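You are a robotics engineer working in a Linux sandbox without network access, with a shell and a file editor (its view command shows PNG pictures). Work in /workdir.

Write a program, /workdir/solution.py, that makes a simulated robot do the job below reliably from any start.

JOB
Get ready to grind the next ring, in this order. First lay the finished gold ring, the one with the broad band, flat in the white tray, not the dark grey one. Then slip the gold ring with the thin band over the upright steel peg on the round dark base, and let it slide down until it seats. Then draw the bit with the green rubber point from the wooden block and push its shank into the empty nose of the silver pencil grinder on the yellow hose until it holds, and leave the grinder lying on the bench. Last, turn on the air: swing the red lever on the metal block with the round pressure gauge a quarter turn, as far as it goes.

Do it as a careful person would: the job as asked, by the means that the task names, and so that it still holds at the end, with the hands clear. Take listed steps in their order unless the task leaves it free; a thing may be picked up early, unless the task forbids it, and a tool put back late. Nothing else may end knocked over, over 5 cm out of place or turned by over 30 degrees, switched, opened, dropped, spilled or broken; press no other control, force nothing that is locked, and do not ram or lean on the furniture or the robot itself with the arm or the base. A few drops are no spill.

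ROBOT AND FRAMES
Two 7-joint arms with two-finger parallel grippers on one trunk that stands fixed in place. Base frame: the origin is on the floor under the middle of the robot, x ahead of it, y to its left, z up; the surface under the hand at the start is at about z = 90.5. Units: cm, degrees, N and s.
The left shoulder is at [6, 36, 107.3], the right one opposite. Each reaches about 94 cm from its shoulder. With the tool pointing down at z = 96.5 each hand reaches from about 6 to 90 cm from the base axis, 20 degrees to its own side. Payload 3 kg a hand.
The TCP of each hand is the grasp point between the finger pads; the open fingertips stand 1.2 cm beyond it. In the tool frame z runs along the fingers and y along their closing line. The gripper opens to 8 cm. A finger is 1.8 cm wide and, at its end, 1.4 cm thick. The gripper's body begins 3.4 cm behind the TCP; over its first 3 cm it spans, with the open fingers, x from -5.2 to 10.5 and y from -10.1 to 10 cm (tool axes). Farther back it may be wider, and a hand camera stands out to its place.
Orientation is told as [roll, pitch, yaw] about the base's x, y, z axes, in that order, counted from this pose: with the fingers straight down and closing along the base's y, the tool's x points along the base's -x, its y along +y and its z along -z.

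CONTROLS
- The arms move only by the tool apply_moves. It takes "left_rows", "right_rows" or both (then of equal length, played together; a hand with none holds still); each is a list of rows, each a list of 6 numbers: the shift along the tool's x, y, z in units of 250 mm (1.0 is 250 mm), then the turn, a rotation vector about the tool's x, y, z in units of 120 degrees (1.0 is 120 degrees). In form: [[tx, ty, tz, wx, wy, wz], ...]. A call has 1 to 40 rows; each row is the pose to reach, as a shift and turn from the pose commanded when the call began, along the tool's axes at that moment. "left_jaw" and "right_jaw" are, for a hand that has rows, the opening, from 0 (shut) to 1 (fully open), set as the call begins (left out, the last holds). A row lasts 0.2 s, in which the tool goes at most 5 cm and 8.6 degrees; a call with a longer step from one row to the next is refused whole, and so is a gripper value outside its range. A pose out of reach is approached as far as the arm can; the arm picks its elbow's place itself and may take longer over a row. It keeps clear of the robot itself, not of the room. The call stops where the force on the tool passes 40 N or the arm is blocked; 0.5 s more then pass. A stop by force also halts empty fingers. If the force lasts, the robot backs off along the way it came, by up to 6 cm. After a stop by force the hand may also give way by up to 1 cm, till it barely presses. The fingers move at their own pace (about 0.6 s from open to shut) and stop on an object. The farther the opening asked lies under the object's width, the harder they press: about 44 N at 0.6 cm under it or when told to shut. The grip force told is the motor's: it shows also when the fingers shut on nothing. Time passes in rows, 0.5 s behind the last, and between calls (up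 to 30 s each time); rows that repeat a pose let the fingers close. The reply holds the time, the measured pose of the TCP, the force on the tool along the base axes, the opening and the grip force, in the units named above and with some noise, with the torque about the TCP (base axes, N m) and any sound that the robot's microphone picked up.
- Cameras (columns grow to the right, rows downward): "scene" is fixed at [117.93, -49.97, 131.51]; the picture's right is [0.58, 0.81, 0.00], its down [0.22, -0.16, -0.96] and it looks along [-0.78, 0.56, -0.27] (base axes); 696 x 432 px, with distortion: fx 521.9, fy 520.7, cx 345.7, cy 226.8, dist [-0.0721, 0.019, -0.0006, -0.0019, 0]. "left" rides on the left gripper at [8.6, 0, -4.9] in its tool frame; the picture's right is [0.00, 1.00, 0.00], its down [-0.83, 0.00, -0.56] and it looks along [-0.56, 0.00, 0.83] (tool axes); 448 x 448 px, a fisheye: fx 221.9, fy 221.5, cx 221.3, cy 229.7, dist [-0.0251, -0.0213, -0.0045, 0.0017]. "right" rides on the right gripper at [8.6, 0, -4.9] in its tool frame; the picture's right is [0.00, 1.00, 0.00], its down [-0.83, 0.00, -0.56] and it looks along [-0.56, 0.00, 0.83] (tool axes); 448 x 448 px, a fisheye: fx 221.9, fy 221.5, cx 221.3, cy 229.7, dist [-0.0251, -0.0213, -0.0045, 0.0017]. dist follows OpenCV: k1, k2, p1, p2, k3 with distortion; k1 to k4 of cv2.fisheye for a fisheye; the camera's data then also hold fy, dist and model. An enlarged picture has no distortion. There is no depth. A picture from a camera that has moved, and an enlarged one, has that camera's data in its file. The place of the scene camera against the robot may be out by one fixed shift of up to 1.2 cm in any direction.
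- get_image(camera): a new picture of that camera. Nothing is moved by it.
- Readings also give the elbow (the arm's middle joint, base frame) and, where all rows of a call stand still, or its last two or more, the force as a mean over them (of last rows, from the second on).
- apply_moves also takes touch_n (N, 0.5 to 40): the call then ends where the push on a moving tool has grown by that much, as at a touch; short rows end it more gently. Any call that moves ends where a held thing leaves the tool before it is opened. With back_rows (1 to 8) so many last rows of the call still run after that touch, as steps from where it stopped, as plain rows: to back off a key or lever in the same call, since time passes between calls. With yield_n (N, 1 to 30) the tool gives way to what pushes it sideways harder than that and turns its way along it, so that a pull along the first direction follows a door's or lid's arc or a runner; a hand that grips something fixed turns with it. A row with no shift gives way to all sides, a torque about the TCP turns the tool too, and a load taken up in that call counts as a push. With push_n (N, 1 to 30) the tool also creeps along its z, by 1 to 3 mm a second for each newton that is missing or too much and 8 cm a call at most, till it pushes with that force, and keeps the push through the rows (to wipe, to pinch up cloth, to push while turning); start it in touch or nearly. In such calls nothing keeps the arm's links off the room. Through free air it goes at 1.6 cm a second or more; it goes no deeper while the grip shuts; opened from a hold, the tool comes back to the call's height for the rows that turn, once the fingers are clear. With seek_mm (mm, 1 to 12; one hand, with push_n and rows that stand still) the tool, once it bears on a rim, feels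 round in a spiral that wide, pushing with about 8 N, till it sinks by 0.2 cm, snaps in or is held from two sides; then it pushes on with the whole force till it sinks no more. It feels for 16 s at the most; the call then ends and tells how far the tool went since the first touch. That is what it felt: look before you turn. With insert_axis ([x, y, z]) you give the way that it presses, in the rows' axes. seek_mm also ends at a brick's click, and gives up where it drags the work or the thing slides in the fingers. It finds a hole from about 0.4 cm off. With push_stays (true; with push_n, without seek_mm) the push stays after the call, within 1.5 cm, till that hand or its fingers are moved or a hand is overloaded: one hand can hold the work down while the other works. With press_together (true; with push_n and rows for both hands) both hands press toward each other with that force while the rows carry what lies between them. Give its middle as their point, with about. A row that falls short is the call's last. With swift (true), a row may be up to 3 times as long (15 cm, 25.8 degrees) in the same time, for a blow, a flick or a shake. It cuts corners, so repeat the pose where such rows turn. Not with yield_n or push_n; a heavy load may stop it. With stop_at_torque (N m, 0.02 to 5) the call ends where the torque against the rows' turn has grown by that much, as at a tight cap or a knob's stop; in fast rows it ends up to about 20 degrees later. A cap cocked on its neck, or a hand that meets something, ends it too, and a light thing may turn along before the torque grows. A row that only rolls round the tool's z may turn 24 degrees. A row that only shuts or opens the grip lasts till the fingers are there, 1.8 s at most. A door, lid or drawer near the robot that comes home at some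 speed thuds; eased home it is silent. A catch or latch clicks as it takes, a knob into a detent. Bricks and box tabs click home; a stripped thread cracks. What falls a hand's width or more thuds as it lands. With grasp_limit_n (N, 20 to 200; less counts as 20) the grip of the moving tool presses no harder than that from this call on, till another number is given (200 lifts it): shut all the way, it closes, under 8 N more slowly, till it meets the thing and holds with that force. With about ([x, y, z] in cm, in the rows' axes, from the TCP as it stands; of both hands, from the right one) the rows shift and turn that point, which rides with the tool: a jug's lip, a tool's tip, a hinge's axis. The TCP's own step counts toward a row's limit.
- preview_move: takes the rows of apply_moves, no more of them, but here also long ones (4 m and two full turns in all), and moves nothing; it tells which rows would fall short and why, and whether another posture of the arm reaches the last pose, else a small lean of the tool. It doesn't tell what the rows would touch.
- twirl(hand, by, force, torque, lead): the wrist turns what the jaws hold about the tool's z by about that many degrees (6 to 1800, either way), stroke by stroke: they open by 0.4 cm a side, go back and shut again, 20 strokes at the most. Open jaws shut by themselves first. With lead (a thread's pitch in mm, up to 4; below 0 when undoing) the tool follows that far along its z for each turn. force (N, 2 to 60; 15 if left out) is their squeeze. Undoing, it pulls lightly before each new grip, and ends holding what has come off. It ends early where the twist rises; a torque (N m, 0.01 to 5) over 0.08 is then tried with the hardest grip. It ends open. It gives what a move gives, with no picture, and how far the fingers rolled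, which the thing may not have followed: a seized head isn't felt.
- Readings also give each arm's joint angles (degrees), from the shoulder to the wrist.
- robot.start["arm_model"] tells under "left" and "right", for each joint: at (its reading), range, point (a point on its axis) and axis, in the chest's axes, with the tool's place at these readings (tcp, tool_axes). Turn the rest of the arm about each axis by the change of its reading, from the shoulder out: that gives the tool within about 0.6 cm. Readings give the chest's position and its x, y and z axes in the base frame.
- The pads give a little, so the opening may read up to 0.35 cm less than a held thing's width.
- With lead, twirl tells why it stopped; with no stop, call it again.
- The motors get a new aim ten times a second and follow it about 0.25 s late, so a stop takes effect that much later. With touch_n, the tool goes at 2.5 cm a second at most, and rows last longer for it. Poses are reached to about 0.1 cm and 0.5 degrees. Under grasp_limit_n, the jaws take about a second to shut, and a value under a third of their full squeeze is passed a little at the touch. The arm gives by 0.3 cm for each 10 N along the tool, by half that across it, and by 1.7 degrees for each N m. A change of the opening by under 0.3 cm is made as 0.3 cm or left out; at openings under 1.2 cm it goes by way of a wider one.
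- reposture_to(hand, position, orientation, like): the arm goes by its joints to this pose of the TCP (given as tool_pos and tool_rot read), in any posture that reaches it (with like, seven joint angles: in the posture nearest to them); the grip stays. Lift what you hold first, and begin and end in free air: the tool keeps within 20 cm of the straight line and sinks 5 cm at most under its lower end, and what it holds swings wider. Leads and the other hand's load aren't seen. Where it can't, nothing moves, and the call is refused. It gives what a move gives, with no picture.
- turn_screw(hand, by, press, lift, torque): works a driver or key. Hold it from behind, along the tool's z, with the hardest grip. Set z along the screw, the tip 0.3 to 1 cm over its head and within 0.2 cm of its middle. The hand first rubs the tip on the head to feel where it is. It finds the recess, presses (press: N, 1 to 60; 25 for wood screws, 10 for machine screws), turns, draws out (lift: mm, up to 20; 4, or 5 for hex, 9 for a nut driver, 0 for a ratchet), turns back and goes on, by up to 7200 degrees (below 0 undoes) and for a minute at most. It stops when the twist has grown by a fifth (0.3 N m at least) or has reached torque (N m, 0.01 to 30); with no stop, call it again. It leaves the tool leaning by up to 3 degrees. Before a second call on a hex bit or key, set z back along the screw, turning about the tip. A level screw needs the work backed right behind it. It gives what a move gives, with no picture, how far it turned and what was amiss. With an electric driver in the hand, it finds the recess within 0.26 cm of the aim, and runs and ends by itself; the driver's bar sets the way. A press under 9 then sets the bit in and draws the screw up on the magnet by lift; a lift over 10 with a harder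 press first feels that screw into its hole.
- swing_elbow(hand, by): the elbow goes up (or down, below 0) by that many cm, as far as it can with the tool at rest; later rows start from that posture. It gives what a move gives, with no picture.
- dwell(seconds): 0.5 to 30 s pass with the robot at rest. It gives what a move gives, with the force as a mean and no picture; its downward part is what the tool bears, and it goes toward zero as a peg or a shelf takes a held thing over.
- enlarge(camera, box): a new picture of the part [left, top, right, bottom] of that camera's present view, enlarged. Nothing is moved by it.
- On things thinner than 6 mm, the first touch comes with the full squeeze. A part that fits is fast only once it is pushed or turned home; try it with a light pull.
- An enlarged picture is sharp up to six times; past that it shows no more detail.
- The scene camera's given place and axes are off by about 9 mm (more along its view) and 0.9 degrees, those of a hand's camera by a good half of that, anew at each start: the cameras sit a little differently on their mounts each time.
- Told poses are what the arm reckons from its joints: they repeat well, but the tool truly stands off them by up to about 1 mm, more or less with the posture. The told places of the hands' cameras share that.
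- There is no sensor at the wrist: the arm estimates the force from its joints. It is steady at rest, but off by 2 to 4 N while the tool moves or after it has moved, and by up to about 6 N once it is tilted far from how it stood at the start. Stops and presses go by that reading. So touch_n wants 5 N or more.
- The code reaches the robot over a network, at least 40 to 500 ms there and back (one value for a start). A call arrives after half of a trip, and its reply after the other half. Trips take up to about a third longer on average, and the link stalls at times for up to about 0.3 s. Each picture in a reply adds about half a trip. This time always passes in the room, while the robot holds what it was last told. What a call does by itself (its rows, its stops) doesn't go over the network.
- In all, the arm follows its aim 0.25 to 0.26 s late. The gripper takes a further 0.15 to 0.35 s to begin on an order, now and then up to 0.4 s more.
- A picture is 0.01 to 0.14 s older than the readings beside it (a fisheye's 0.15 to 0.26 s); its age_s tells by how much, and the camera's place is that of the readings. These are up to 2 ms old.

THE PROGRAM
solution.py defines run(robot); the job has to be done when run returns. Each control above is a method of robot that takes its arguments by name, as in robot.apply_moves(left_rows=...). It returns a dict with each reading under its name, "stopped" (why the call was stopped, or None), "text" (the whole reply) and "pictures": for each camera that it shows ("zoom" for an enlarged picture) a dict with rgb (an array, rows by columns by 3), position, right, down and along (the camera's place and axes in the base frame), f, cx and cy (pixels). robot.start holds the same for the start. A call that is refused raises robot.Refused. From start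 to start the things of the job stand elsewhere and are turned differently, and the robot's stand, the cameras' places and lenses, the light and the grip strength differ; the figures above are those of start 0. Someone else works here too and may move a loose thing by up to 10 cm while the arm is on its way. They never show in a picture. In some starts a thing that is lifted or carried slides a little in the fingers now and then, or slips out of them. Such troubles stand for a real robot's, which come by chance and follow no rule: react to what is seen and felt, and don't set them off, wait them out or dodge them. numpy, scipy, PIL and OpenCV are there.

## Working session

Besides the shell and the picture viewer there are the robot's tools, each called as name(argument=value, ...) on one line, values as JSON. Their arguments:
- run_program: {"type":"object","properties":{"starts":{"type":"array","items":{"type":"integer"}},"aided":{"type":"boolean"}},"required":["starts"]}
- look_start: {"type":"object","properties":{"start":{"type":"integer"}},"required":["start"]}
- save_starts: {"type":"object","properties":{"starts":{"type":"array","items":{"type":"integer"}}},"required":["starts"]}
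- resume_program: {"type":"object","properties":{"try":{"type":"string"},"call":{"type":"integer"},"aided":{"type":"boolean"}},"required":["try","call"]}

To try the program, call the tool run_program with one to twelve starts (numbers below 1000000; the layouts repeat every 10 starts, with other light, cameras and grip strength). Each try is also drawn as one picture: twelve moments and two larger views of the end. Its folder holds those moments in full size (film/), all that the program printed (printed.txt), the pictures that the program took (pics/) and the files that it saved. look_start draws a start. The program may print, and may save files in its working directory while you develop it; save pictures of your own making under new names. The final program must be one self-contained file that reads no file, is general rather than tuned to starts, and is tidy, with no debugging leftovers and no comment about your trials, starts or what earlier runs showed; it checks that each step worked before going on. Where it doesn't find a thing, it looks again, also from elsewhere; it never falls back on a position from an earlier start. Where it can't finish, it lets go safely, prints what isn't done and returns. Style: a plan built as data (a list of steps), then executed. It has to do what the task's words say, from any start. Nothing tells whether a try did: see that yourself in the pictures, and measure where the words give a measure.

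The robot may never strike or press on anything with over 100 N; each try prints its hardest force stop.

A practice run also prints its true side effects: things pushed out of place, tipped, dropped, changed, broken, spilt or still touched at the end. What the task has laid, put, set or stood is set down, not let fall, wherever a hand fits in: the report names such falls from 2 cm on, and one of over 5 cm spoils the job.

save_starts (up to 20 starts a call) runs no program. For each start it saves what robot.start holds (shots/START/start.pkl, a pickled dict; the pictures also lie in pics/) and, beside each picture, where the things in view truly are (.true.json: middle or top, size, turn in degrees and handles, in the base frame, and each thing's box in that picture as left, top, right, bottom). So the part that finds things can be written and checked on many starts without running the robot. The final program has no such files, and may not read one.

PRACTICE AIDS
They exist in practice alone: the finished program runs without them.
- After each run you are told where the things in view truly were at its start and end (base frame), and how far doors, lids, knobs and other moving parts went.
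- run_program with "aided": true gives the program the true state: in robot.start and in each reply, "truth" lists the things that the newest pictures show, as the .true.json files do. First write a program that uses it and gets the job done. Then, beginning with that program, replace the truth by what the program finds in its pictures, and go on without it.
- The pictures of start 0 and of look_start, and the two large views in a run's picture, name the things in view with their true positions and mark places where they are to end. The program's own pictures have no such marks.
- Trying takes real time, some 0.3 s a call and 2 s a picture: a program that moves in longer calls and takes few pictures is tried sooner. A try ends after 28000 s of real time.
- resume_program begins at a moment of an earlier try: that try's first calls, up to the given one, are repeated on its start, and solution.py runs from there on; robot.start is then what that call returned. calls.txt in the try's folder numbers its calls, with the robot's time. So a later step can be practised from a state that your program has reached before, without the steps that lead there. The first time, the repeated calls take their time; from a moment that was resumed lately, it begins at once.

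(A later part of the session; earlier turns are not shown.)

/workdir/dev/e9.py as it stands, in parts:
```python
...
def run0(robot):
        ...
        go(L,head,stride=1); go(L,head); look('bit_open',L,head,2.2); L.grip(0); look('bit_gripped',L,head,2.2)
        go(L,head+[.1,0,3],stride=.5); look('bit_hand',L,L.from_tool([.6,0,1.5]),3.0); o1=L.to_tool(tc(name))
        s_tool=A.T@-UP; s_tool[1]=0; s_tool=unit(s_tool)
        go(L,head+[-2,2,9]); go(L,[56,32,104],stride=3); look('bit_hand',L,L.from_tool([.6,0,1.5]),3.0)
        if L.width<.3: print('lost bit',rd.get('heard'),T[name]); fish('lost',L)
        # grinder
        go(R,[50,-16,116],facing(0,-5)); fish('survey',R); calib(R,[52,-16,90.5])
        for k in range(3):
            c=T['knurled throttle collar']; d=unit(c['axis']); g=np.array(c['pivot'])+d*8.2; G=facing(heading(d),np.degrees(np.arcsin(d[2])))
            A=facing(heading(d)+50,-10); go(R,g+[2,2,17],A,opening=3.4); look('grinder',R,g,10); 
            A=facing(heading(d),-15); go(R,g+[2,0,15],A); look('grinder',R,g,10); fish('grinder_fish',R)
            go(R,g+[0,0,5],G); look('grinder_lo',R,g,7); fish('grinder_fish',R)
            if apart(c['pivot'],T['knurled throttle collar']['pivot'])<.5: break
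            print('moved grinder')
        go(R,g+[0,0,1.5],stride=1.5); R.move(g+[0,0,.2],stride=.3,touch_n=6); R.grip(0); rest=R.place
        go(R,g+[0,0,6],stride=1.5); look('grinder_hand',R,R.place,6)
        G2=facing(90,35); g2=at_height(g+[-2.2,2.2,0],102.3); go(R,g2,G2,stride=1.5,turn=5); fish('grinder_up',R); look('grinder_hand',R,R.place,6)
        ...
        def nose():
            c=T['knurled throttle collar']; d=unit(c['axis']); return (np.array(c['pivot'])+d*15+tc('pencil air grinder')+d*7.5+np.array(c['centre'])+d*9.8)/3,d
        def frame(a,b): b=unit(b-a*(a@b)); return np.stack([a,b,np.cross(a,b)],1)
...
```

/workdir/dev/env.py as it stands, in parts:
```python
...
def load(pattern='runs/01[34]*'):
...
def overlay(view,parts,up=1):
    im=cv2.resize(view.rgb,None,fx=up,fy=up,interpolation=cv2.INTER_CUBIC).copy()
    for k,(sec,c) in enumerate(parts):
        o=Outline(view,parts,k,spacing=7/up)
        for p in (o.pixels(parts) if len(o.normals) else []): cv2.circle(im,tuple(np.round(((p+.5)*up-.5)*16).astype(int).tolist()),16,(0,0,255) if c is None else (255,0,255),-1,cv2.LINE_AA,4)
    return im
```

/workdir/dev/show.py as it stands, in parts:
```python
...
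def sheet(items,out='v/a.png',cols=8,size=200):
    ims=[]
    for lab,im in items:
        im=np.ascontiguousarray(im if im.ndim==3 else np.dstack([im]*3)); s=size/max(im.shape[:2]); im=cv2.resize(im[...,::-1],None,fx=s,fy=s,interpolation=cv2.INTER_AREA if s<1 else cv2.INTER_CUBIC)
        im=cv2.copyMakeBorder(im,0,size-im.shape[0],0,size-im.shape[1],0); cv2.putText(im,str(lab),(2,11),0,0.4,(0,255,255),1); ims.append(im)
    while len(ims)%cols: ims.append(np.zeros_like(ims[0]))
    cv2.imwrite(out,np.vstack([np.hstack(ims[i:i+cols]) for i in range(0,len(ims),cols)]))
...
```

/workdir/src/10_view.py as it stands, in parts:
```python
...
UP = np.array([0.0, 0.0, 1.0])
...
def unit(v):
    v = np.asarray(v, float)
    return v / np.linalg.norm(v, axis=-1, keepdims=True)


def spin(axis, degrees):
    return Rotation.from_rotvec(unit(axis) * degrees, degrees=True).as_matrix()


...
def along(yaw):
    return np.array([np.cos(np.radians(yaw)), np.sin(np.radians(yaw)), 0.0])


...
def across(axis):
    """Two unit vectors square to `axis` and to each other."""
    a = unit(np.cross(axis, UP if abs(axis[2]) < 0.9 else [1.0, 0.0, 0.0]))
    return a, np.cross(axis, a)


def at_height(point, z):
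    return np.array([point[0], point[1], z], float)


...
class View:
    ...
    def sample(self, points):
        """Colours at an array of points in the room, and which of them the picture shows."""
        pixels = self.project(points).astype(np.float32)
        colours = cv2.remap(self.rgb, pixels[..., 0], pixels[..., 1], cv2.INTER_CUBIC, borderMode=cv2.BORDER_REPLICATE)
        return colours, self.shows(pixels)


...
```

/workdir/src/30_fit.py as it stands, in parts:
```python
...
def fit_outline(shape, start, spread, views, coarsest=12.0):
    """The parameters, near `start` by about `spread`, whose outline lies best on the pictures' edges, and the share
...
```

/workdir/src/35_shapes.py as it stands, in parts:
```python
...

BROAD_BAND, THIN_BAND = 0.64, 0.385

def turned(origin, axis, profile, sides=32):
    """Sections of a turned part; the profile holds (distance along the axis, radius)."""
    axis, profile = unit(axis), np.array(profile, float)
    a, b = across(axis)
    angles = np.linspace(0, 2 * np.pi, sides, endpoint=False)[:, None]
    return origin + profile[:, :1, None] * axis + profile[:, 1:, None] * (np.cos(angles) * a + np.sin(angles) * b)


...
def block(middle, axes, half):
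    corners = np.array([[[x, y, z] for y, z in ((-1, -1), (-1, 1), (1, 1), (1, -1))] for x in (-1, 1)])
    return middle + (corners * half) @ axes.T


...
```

View /workdir/v/a.png

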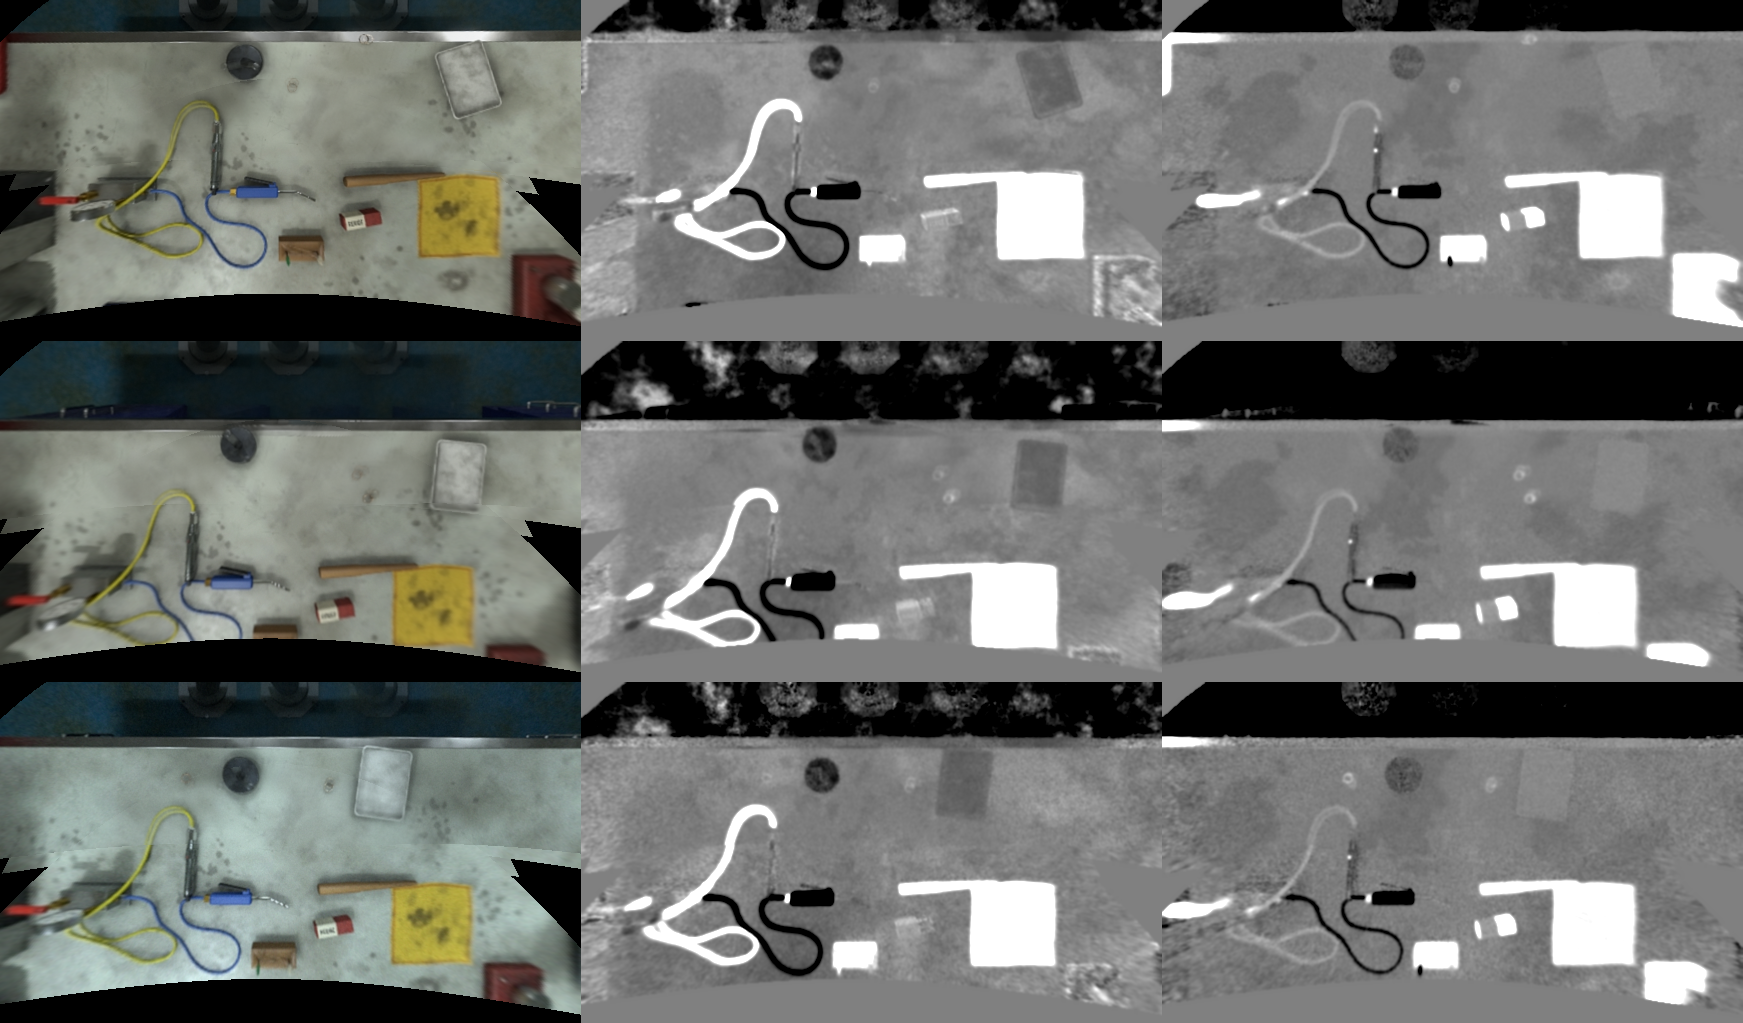

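```bash
cd /workdir; cat > /tmp/a.py <<'E'
exec(open('dev/env.py').read())
D=load()
items=[]
for s in (21,27):
    xs=[x for x in D[s] if x['tag'] in('bit','bit_open','bit_gripped','bit_hand','grinder','grinder_lo','grinder_hand','nose','nose_touch','nose_in','nose_done','grinder_done','lever','lever_done')]
    n=0
    for x in xs:
        if x['tag']=='bit_hand':
            n+=1
            if n>2: continue
        items.append((x['id']+x['tag'],x['view'].rgb))
    print(len(items))
    break
sheet(items,cols=7,size=270)
E
python3 /tmp/a.py
```

```text
26
```

View /workdir/v/a.png

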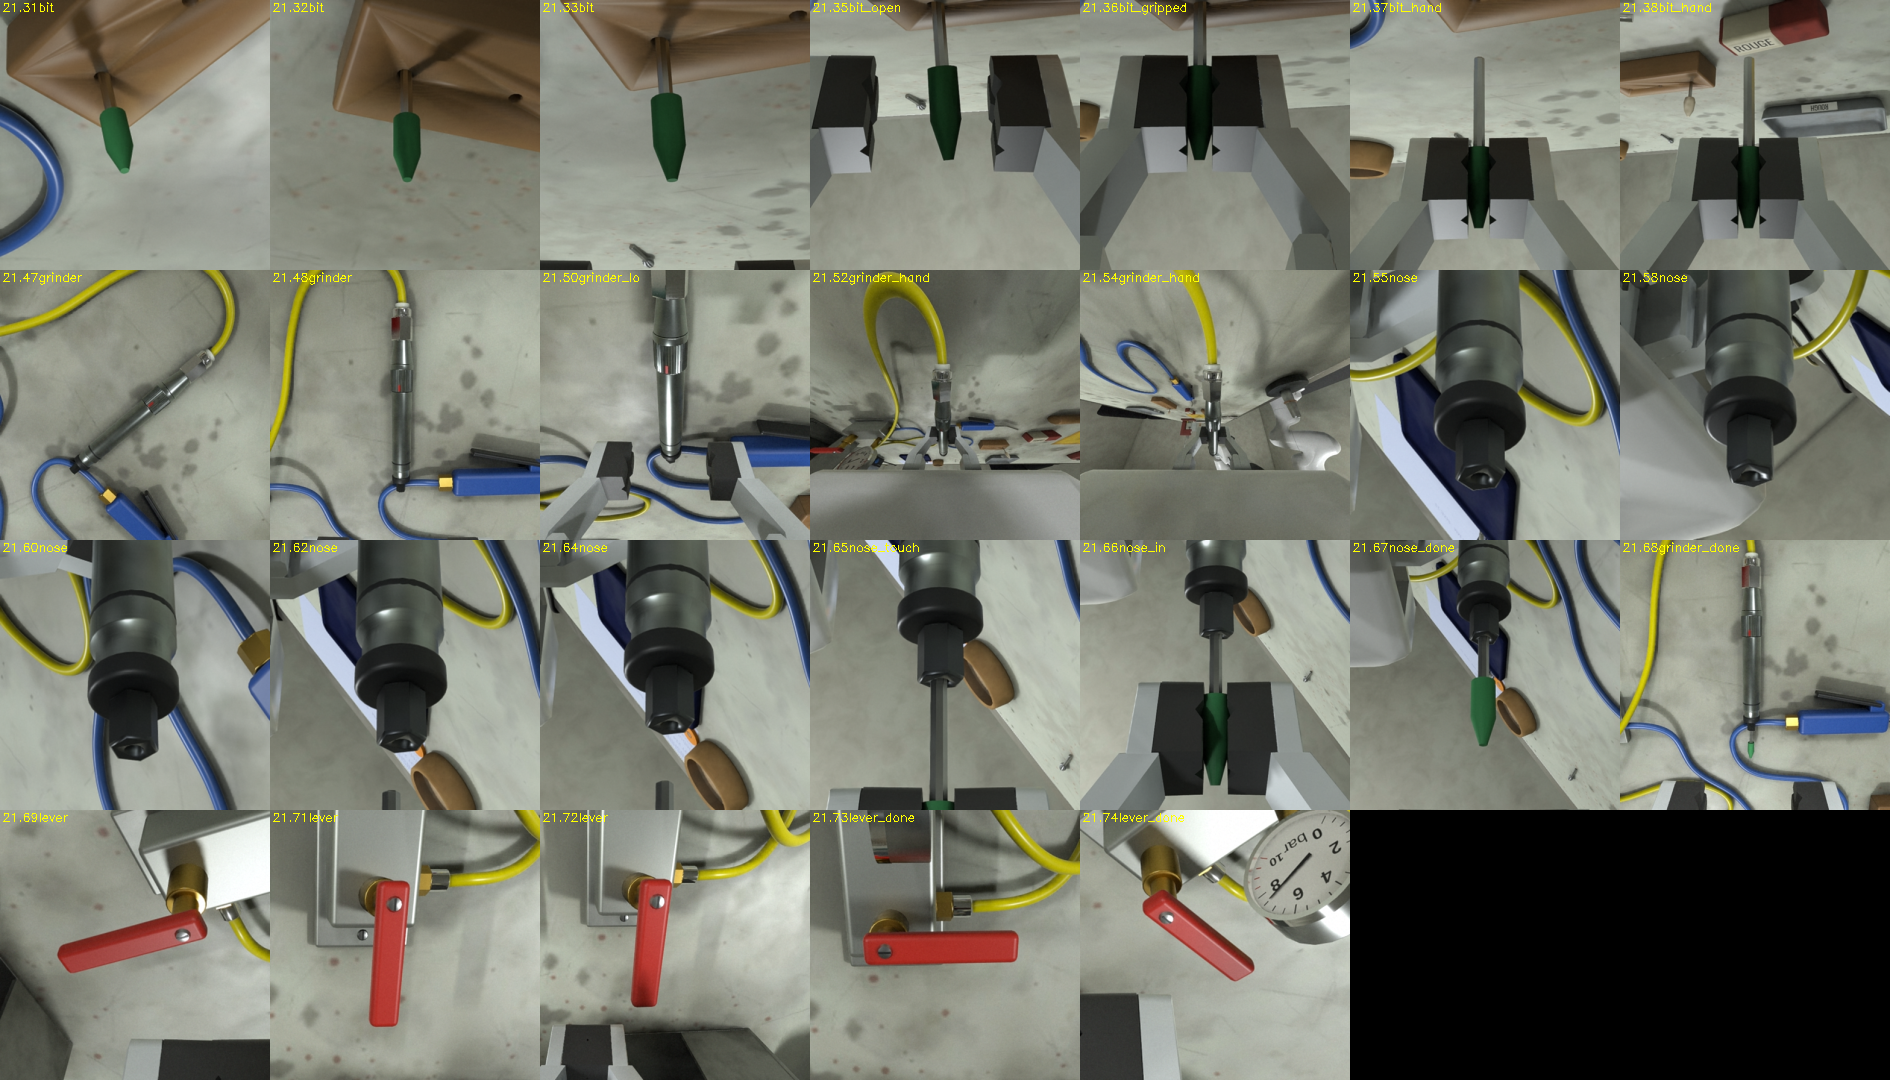

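```bash
cd /workdir; cat > dev/t_dim.py <<'E'
exec(open('dev/env.py').read())
D=load()
items=[]
def bit(x):
    o=x[:3]; ax=[x[3],x[4],1]; r,a,b,rt,rs=x[5:]
    return [(turned(o,ax,[(-2.6,rs),(-a,rs)],16),'steel'),(turned(o,ax,[(-a,r),(-b,r),(0,rt)],24),'green')]
for s,sh in D.items():
    xs=[x for x in sh if x['tag'] in('bit',)][:3]; t=xs[0]['T']['green rubber point']; c=np.array(t['centre'])+[.1,0,2.05]
    x,q=fit_outline(bit,[*c,0.05,0,.3,1.6,.7,.1,.15],[.2,.2,.2,.05,.05,.03,.1,.1,.03,.02],[x['view'] for x in xs],20)
    print(s,x[:3]-c,x[3:].round(3).tolist(),round(q,2),t['tilt'])
    if s in(21,): items+=[(y['id'],overlay(y['view'],bit(x))) for y in xs]
def lever(x):
    A=spin(UP,x[3]); back,out,w,h=x[4:]
    return [(block(x[:3]+A[:,0]*(out-back)/2,A,[(out+back)/2,w,h]),'red')]
for s,sh in D.items():
  for tag,yaw in(('lever',-90),('lever_done',0)):
    xs=[x for x in sh if x['tag']==tag]; t=xs[0]['T']['red air cock']; c=at_height(t['pivot'],96.8)
    x,q=fit_outline(lever,[*c,yaw,1,5.2,.45,.3],[.2,.2,.2,3,.01,.2,.1,.1],[x['view'] for x in xs],20)
    print(s,x[:3]-c,x[3:].round(2).tolist(),round(q,2))
    if s in(21,): items+=[(y['id'],overlay(y['view'],lever(x))) for y in xs]
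print(t)
sheet(items,cols=4,size=400)
E
python3 dev/t_dim.py
```

```text
20 [0.04 0.33 0.09] [0.045, 0.044, 0.309, 1.706, 0.678, 0.087, 0.149] 0.95 4
21 [-0.06  0.21  0.04] [0.053, 0.058, 0.315, 1.663, 0.696, 0.101, 0.158] 0.92 4
22 [ 0.02  0.19 -0.05] [0.046, 0.053, 0.299, 1.717, 0.707, 0.071, 0.139] 0.93 4
23 [-0.07  0.22 -0.07] [0.048, 0.051, 0.313, 1.716, 0.693, 0.092, 0.148] 0.97 4
24 [ 0.07  0.21 -0.03] [0.051, 0.062, 0.315, 1.69, 0.698, 0.114, 0.18] 0.82 4
25 [-0.05  0.1  -0.01] [0.02, 0.063, 0.308, 1.697, 0.729, 0.092, 0.137] 0.89 4
26 [-0.07 -0.04  0.01] [0.042, 0.049, 0.301, 1.659, 0.66, 0.092, 0.153] 0.96 4
27 [-0.03  0.16 -0.05] [0.064, 0.05, 0.308, 1.673, 0.646, 0.106, 0.136] 0.94 4
28 [-0.1   0.18 -0.07] [0.023, 0.056, 0.312, 1.663, 0.697, 0.12, 0.15] 0.9 4
29 [-0.02  0.15 -0.05] [0.002, 0.046, 0.313, 1.712, 0.713, 0.096, 0.143] 0.74 4
20 [-0.1  -0.28  0.31] [-89.48, 1.01, 4.47, 0.54, 0.23] 0.96
20 [ 0.43 -0.13 -0.06] [0.28, 1.0, 4.57, 0.55, 0.25] 0.92
21 [-0.06 -0.28  0.25] [-89.8, 1.0, 4.53, 0.54, 0.23] 0.96
21 [0.31 0.   0.15] [-0.02, 1.01, 4.61, 0.53, 0.26] 0.99
22 [-0.14 -0.29  0.18] [-89.77, 1.0, 4.63, 0.56, 0.22] 0.98
22 [ 0.17 -0.07  0.07] [0.11, 0.98, 4.7, 0.54, 0.24] 1.0
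23 [ 0.05 -0.41  0.02] [-90.16, 1.02, 4.67, 0.56, 0.22] 0.97
23 [0.36 0.1  0.49] [-0.46, 0.99, 4.52, 0.52, 0.24] 0.87
24 [-0.15 -0.24  0.03] [-89.41, 1.03, 4.44, 0.53, 0.24] 0.97
24 [ 0.23  0.04 -0.11] [0.1, 0.99, 4.64, 0.54, 0.23] 1.0
25 [ 0.08 -0.24  0.04] [-89.82, 0.99, 4.73, 0.54, 0.27] 0.98
25 [0.25 0.05 0.23] [-0.05, 1.0, 4.58, 0.54, 0.26] 0.95
26 [ 0.09 -0.3   0.14] [-90.12, 1.01, 4.67, 0.54, 0.24] 0.99
26 [ 0.32 -0.02  0.17] [-0.17, 1.0, 4.68, 0.53, 0.26] 1.0
27 [ 0.12 -0.31  0.15] [-90.13, 1.01, 4.68, 0.56, 0.23] 0.99
27 [0.27 0.03 0.3 ] [-0.42, 1.0, 4.69, 0.55, 0.23] 0.99
28 [ 0.05 -0.19  0.14] [-89.87, 0.99, 4.66, 0.55, 0.23] 0.98
28 [0.3  0.02 0.14] [0.15, 1.0, 4.64, 0.57, 0.19] 0.97
29 [-0.08 -0.13  0.39] [-89.43, 1.01, 4.56, 0.52, 0.24] 0.9
29 [ 0.32 -0.02  0.11] [-0.05, 0.99, 4.68, 0.54, 0.23] 1.0
{'name': 'red air cock', 'centre': [65.8, -27.0, 96.7], 'handles': [[67.2, -27.0, 96.8]], 'moves': 'turns', 'axis': [0.0, 0.0, 1.0], 'pivot': [64.0, -27.0, 95.5], 'now': 90.0, 'shut_open': [0.0, 90.0]}
```

View /workdir/v/a.png

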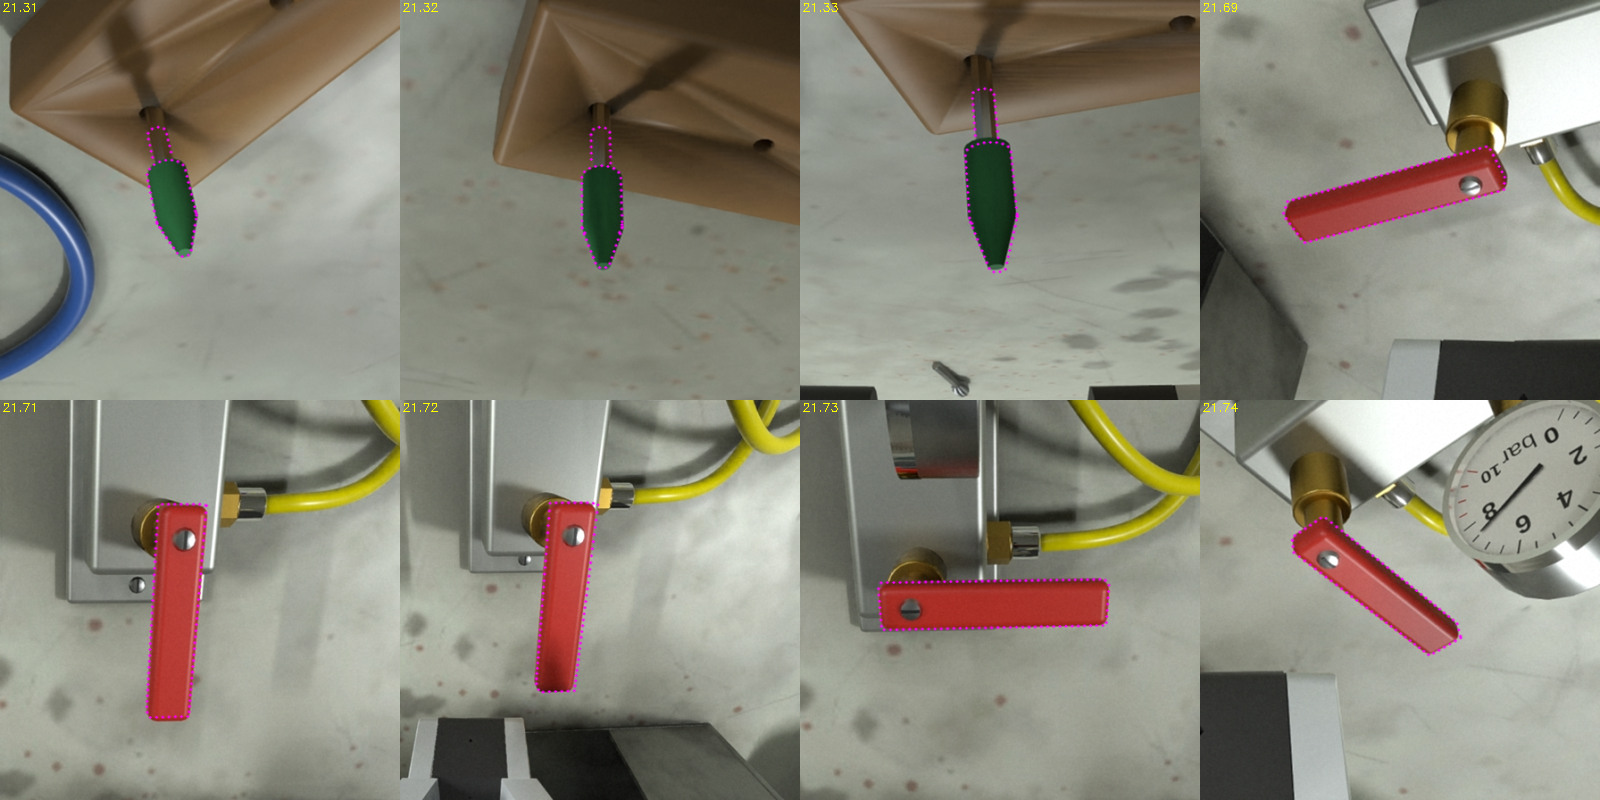

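```bash
cd /workdir; cat > /tmp/a.py <<'E'
exec(open('dev/env.py').read())
D=load()
rows=[]
for s in (21,24,28):
  for tag,k in(('grinder',1),('grinder',0),('grinder_lo',0)):
    x=[x for x in D[s] if x['tag']==tag][k]; c=x['T']['knurled throttle collar']; d=unit(c['axis']); tip=np.array(x['T']['pencil air grinder']['centre'])+d*7.5
    v=x['view']; side=unit(np.cross(d,tip-v.eye))
    u,w=np.meshgrid(np.arange(-17,1.5,.0125),np.arange(-1.2,1.2,.0125))
    im,_=v.sample(tip+u[...,None]*d+w[...,None]*side); im=im.copy()
    for cm in range(-17,2): cv2.line(im,(int((cm+17)*80),0),(int((cm+17)*80),10),(255,0,0)); cv2.putText(im,str(cm),(int((cm+17)*80)+2,12),0,.4,(255,0,0))
    if s!=24 or k==1: rows.append(im)
print(x['T']['pencil air grinder'],c)
cv2.imwrite('v/a.png',np.vstack(rows[:5])[...,::-1])
E
python3 /tmp/a.py
```

```text
{'name': 'pencil air grinder', 'centre': [57.5, -10.2, 91.5], 'size': [1.6, 1.6, 15.0], 'yaw': 80.0, 'tilt': 88, 'foot_top_z': [90.3, 92.6]} {'name': 'knurled throttle collar', 'centre': [55.2, -10.1, 91.4], 'handles': [[55.2, -10.1, 91.4]], 'moves': 'turns', 'axis': [1.0, -0.04, 0.03], 'pivot': [50.1, -9.9, 91.3], 'now': 0.0, 'shut_open': [0.0, 90.0]}
```

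View /workdir/v/a.png

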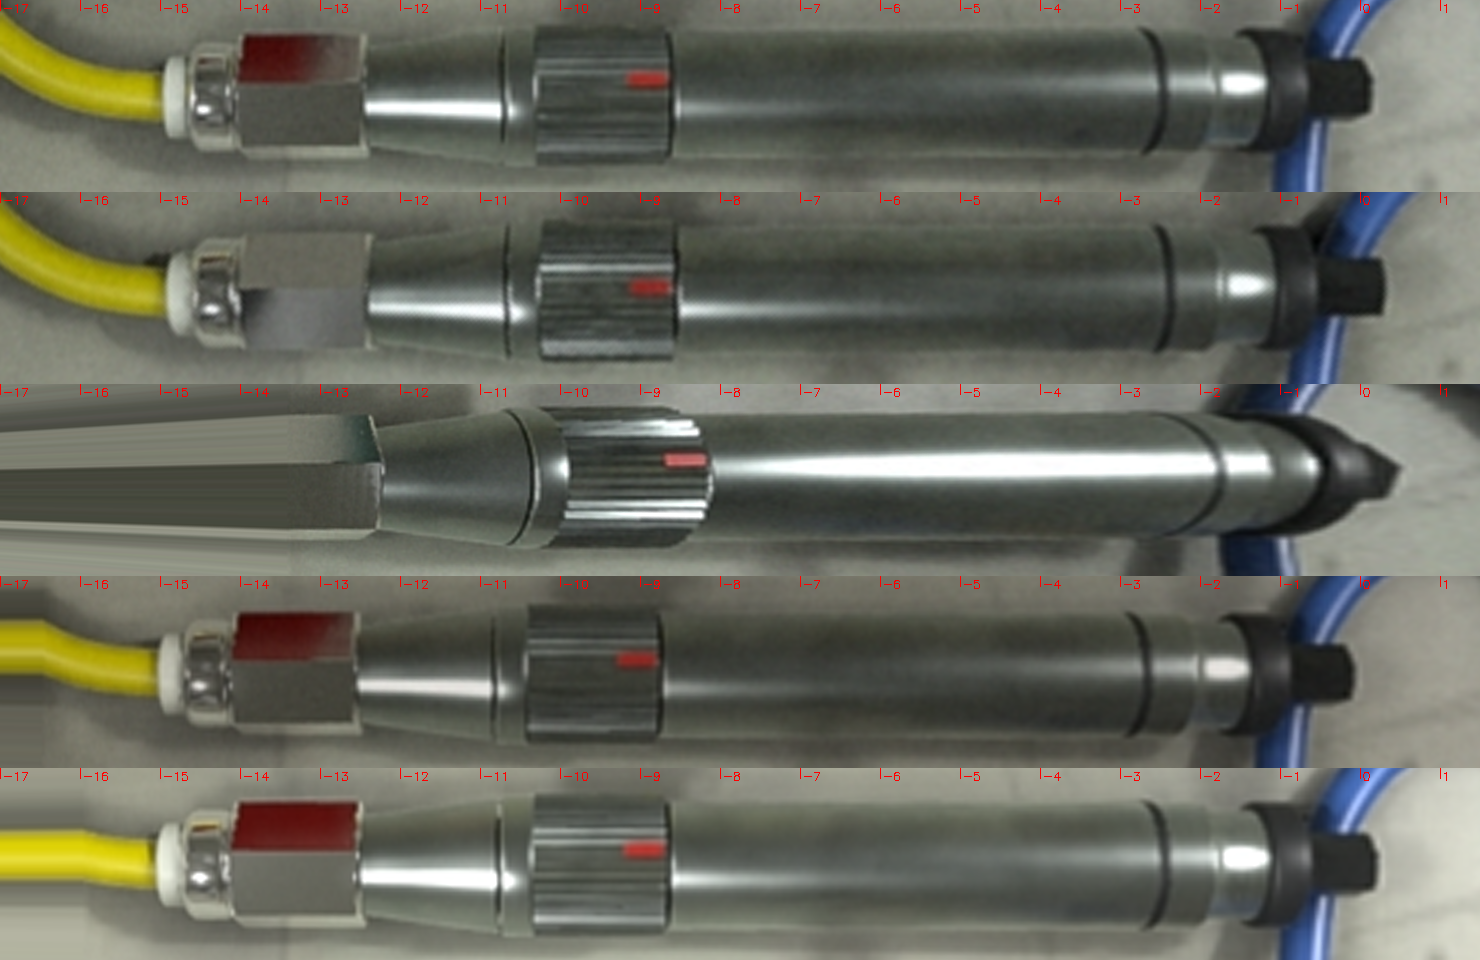

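```bash
cd /workdir; cat > dev/t_nose.py <<'E'
exec(open('dev/env.py').read())
D=load()
items=[]
def nose(x,d0):
    a,b=across(d0); o=x[:3]; ax=d0+x[3]*a+x[4]*b; rh,lh,rf,lf,rn,ln,rb=x[5:]
    return [(turned(o,ax,[(-5,rb),(-ln-.3,rb),(-ln,rn),(-lf,rn)]),'steel'),(turned(o,ax,[(-lf,rf),(-lh-.08,rf),(-lh,rf-.08)]),'dark'),(turned(o,ax,[(-lh,rh),(0,rh)]),'dark')]
def tnose(T):
    c=T['knurled throttle collar']; d=unit(c['axis']); return (np.array(c['pivot'])+d*15+np.array(T['pencil air grinder']['centre'])+d*7.5+np.array(c['centre'])+d*9.8)/3,d
R=[]
for s,sh in D.items():
    xs=[x for x in sh if x['tag']=='nose'][:4]; N,d=tnose(xs[0]['T'])
    f=lambda x:nose(x,d)
    x,q=fit_outline(f,[*N,0,0,.4,.85,.7,1.45,.62,2.0,.78],[.2,.2,.2,.03,.03,.03,.1,.05,.1,.05,.2,.03],[x['view'] for x in xs],20)
    print(s,x[:3]-N,x[3:].round(3).tolist(),round(q,2)); R.append(x[5:])
    if s in(21,27): items+=[(y['id'],overlay(y['view'],f(x))) for y in xs]
print(np.median(R,0).round(3).tolist())
sheet(items,cols=4,size=448)
E
python3 dev/t_nose.py
```

```text
20 [0.07 0.16 0.02] [0.015, -0.01, 0.41, 0.89, 0.778, 1.408, 0.687, 2.328, 0.8] 0.8
21 [-0.01  0.12 -0.08] [0.031, 0.002, 0.411, 0.878, 0.769, 1.375, 0.594, 2.447, 0.799] 0.74
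22 [ 0.01  0.08 -0.05] [-0.008, 0.006, 0.389, 0.884, 0.762, 1.38, 0.603, 1.847, 0.79] 0.85
23 [-0.09  0.08 -0.06] [-0.006, -0.006, 0.407, 0.911, 0.789, 1.355, 0.669, 1.857, 0.804] 0.7
24 [0.08 0.08 0.04] [0.005, -0.007, 0.399, 0.991, 0.795, 1.478, 0.56, 1.931, 0.804] 0.68
25 [ 0.03 -0.12 -0.09] [-0.009, 0.008, 0.409, 0.896, 0.784, 1.36, 0.629, 1.796, 0.804] 0.76
26 [-0.02 -0.1  -0.07] [-0.009, 0.013, 0.334, 0.96, 0.754, 1.422, 0.6, 1.893, 0.794] 0.79
27 [-0.03  0.05  0.01] [0.016, -0.001, 0.396, 0.904, 0.764, 1.435, 0.589, 1.881, 0.804] 0.82
28 [-0.13  0.06 -0.04] [-0.004, -0.002, 0.414, 0.871, 0.756, 1.4, 0.645, 1.815, 0.788] 0.82
29 [-0.16  0.05 -0.04] [0.001, -0.006, 0.405, 0.867, 0.763, 1.343, 0.621, 1.772, 0.786] 0.81
[0.406, 0.893, 0.767, 1.39, 0.612, 1.869, 0.799]
```

View /workdir/v/a.png

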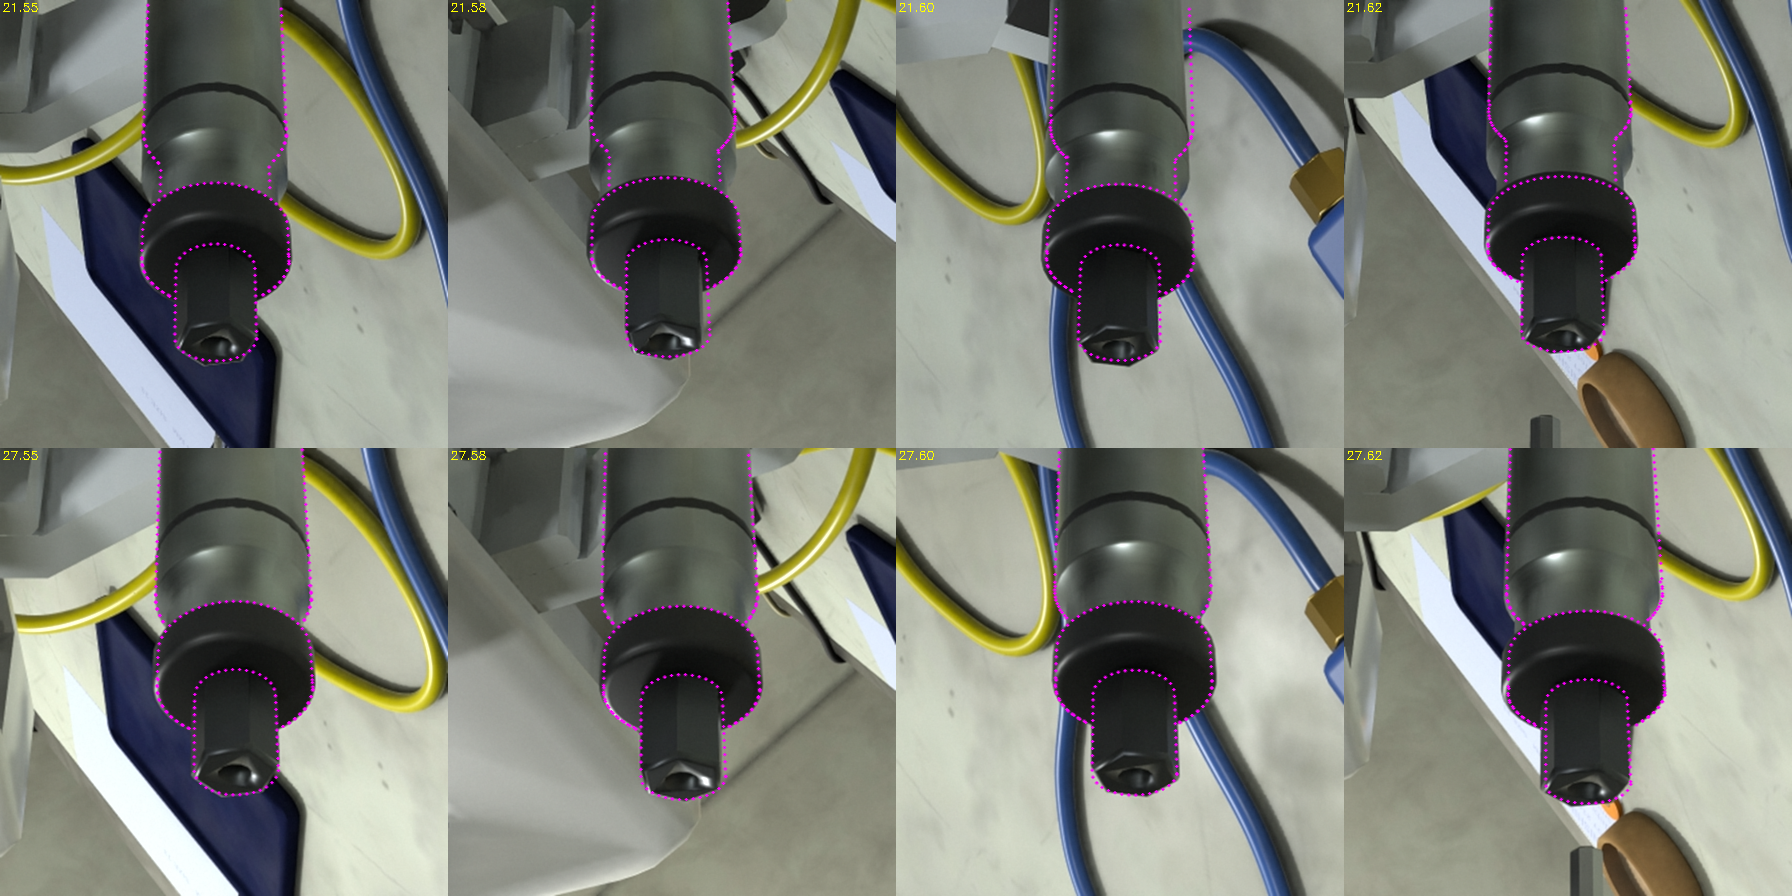

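```bash
cd /workdir; cat >> src/35_shapes.py <<'E'
def tilted(axis, by):
    """An axis, leant by two small amounts square to it."""
    return unit(axis + np.asarray(by) @ across(axis))


def peg_parts(foot):
    dome = [(PEG_HEIGHT - 0.34 + 0.34 * np.sin(a), 0.27 + 0.34 * np.cos(a)) for a in np.radians([0, 30, 60, 90])]
    return [(turned(foot, UP, [(0, 3.55), (1.73, 3.55), (1.88, 3.4)], 48), "dark"),
            (turned(foot, UP, [(1.88, 0.98), *dome]), "steel")]


def tray_parts(foot, yaw):
    angles = np.radians(np.linspace(0, 90, 5) + 90 * np.arange(4)[:, None]).ravel()
    corners = np.repeat([[1, 1], [-1, 1], [-1, -1], [1, -1]], 5, 0)
    rims = [np.c_[corners * (np.array([5.9, 3.9]) - inset) + np.c_[np.cos(angles), np.sin(angles)], np.full(20, z)]
            for inset, z in ((0.4, 0.0), (0.0, 1.5))]
    return [(foot + np.array(rims) @ spin(UP, yaw).T, "steel")]


def bit_parts(point, axis, shank=BIT_LENGTH):
    """`point` is the tip of the green head, and `axis` runs from there down the shank."""
    return [(turned(point, axis, [(1.69, 0.15), (shank, 0.15)], 16), "steel"),
            (turned(point, axis, [(0, 0.095), (0.69, 0.31), (1.69, 0.31)], 24), "green")]


def nose_parts(tip, axis, length=5.0):
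    """The grinder's front end; `axis` runs out of the nose."""
    return [(turned(tip, axis, [(-length, 0.8), (-2.17, 0.8), (-1.87, 0.61), (-1.4, 0.61)]), "steel"),
            (turned(tip, axis, [(-1.4, 0.775), (-0.98, 0.775), (-0.9, 0.7)]), "dark"),
            (turned(tip, axis, [(-0.9, 0.41), (0, 0.41)]), "dark")]


def grinder_parts(tip, axis):
    tail = [(-14.9, 0.5), (-14.5, 0.68), (-12.55, 0.72), (-12.5, 0.52), (-10.7, 0.8), (-10.4, 0.86), (-8.7, 0.86)]
    return [(turned(tip, axis, [(-15.6, 0.3), (-14.9, 0.3)], 16), "yellow"), (turned(tip, axis, tail, 16), "steel"),
            *nose_parts(tip, axis, 8.7)]


def lever_parts(pivot, yaw):
    return [(block(pivot + along(yaw) * 2.1, spin(UP, yaw), [2.83, 0.54, 0.24]), "red")]


E
sed -i 's/^BROAD_BAND, THIN_BAND = 0.64, 0.385/BROAD_BAND, THIN_BAND = 0.64, 0.385\nPEG_HEIGHT, BIT_LENGTH = 8.52, 4.1/' src/35_shapes.py
cat > dev/t_nose2.py <<'E'
exec(open('dev/env.py').read())
D=load()
items=[]
def tnose(T):
    c=T['knurled throttle collar']; d=unit(c['axis']); return (np.array(c['pivot'])+d*15+np.array(T['pencil air grinder']['centre'])+d*7.5+np.array(c['centre'])+d*9.8)/3,d
for s,sh in D.items():
    print(s)
    if s==20: continue
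    Q=[]
    for x in [x for x in sh if x['tag']=='bit_hand']:
        p,A=x['place'],x['axes']
        if s==23: p=p-A@[.45,.05,.24]
        f=lambda q:bit_parts(p+A@q[:3],A@[np.sin(np.radians(q[3])),q[4],np.cos(np.radians(q[3]))])
        q,g=fit_outline(f,[-.26,0,-.65,22,0],[.2,.1,.2,4,.02],[x['view']],20)
        ax=unit([np.sin(np.radians(q[3])),q[4],np.cos(np.radians(q[3]))]); Q.append([*(q[:3]+4.1*ax),q[3],g])
        if s in(21,27) and len(Q) in (1,6): items.append((x['id'],overlay(x['view'],f(q))))
    Q=np.array(Q); print('  bit',np.median(Q,0),'sd',Q.std(0),Q[:,3].round())
    tip=np.median(Q,0)[:3]
    for x in [x for x in sh if x['tag'] in('nose','nose_touch')][3:]:
        p,A=x['place'],x['axes']
        if s==23: p=p-A@[.45,.05,.24]
        N,d=tnose(x['T'])
        f=lambda q:nose_parts(q[:3],tilted(d,q[3:]))
        q,g=fit_outline(f,[*N,0,0],[.3,.3,.3,.04,.04],[x['view']],20)
        e=p+A@tip-q[:3]
        print('  ',x['tag'],'nose-true',q[:3]-N,q[3:],round(g,2),' tip off: along %.2f y %.2f other %.2f'%(e@d,e@A[:,1],e@np.cross(d,A[:,1])))
        if s in(21,27) and x['tag']=='nose': items.append((x['id'],overlay(x['view'],f(q))))
sheet(items,cols=4,size=448)
E
python3 dev/t_nose2.py
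```

```text
20
21
  bit [ 0.43 -0.02  3.55 19.96  0.93] sd [0.34 0.   0.16 3.24 0.03] [17. 23. 18. 25. 17. 22.]
   nose nose-true [-0.12  0.19  0.01] [0.   0.01] 0.87  tip off: along 0.88 y -0.18 other -1.13
   nose nose-true [-0.09  0.19 -0.  ] [-0.    0.01] 0.86  tip off: along 1.00 y -0.10 other -1.26
   nose_touch nose-true [-0.08  0.11  0.  ] [0.02 0.01] 0.81  tip off: along -0.39 y -0.04 other -1.22
22
  bit [ 1.15 -0.    3.75 23.98  0.96] sd [0.26 0.01 0.1  4.36 0.02] [19. 16. 27. 27. 21. 27.]
   nose nose-true [ 0.13 -0.03 -0.09] [-0.02  0.01] 0.84  tip off: along 0.64 y 0.03 other -0.24
   nose nose-true [ 0.18 -0.05 -0.12] [0.   0.01] 0.8  tip off: along 1.00 y -0.19 other -0.26
   nose_touch nose-true [ 0.16 -0.03 -0.17] [-0.02  0.01] 0.81  tip off: along -0.01 y -0.10 other -0.28
23
  bit [ 2.    0.07  3.32 23.35  0.98] sd [0.03 0.01 0.02 0.53 0.01] [24. 24. 23. 23. 24. 23.]
   nose nose-true [-0.1   0.05 -0.09] [-0. -0.] 0.74  tip off: along 0.98 y -0.07 other 0.05
   nose nose-true [ 0.06 -0.02 -0.16] [ 0. -0.] 0.64  tip off: along 1.12 y -0.04 other 0.13
   nose_touch nose-true [-0.1   0.1  -0.07] [-0.01  0.  ] 0.77  tip off: along -0.32 y 0.01 other -0.12
24
  bit [ 1.26  0.    3.08 21.48  0.95] sd [0.09 0.01 0.04 1.68 0.04] [23. 19. 20. 22. 20. 24.]
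   nose nose-true [-0.01  0.02  0.01] [-0.02  0.  ] 0.84  tip off: along 1.03 y 0.03 other -0.15
   nose nose-true [-0.04  0.01 -0.  ] [-0.01 -0.  ] 0.83  tip off: along 1.14 y -0.01 other -0.15
   nose_touch nose-true [ 0.03 -0.02 -0.04] [0.02 0.  ] 0.72  tip off: along -0.31 y 0.01 other -0.16
25
  bit [ 0.57  0.03  3.46 22.45  0.91] sd [0.32 0.   0.12 2.06 0.02] [22. 23. 18. 23. 19. 23.]
   nose nose-true [ 0.02 -0.09 -0.08] [-0.02  0.01] 0.79  tip off: along 0.98 y 0.02 other -0.86
   nose nose-true [ 0.08 -0.15 -0.15] [0.   0.02] 0.75  tip off: along 1.00 y -0.15 other -0.87
   nose_touch nose-true [-0.02 -0.11 -0.11] [0.01 0.01] 0.69  tip off: along 0.01 y -0.08 other -0.95
26
  bit [-0.11  0.04  4.   16.65  0.93] sd [0.55 0.   0.31 3.7  0.02] [18. 24. 12. 17. 16. 16.]
   nose nose-true [ 0.12 -0.27 -0.17] [-0.01  0.01] 0.83  tip off: along 1.02 y 0.16 other -1.44
   nose nose-true [ 0.16 -0.26 -0.18] [0.02 0.01] 0.79  tip off: along 0.95 y -0.13 other -1.44
   nose_touch nose-true [ 0.18 -0.26 -0.17] [0.02 0.  ] 0.77  tip off: along 0.05 y -0.09 other -1.35
27
  bit [ 0.8   0.05  3.5  18.36  0.93] sd [0.17 0.   0.2  2.54 0.04] [14. 16. 20. 19. 17. 22.]
   nose nose-true [-0.09  0.06  0.01] [ 0. -0.] 0.86  tip off: along 0.76 y 0.00 other -0.78
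   nose nose-true [-0.09  0.07 -0.02] [ 0. -0.] 0.82  tip off: along 1.02 y 0.04 other -0.90
   nose_touch nose-true [-0.12  0.03 -0.05] [ 0.02 -0.  ] 0.81  tip off: along -0.28 y 0.01 other -0.87
28
  bit [ 1.32 -0.05  3.16 19.58  0.96] sd [0.15 0.02 0.05 2.49 0.02] [23. 18. 16. 21. 22. 17.]
   nose nose-true [-0.11  0.02 -0.05] [0. 0.] 0.85  tip off: along 0.94 y -0.04 other -0.22
   nose nose-true [-0.1   0.02 -0.08] [0. 0.] 0.86  tip off: along 1.10 y -0.18 other -0.30
   nose_touch nose-true [-0.05  0.01 -0.05] [ 0.01 -0.  ] 0.81  tip off: along -0.27 y -0.06 other -0.28
29
  bit [ 0.91  0.04  3.44 17.78  0.91] sd [0.37 0.01 0.16 2.71 0.03] [18. 18. 13. 17. 18. 23.]
   nose nose-true [ 0.03 -0.05 -0.12] [-0.01 -0.  ] 0.82  tip off: along 1.17 y -0.13 other -0.53
   nose nose-true [-0.   -0.06 -0.1 ] [-0.    0.01] 0.79  tip off: along 1.16 y 0.03 other -0.49
   nose_touch nose-true [ 0.02 -0.03 -0.1 ] [0.01 0.  ] 0.8  tip off: along -0.32 y 0.01 other -0.55
```

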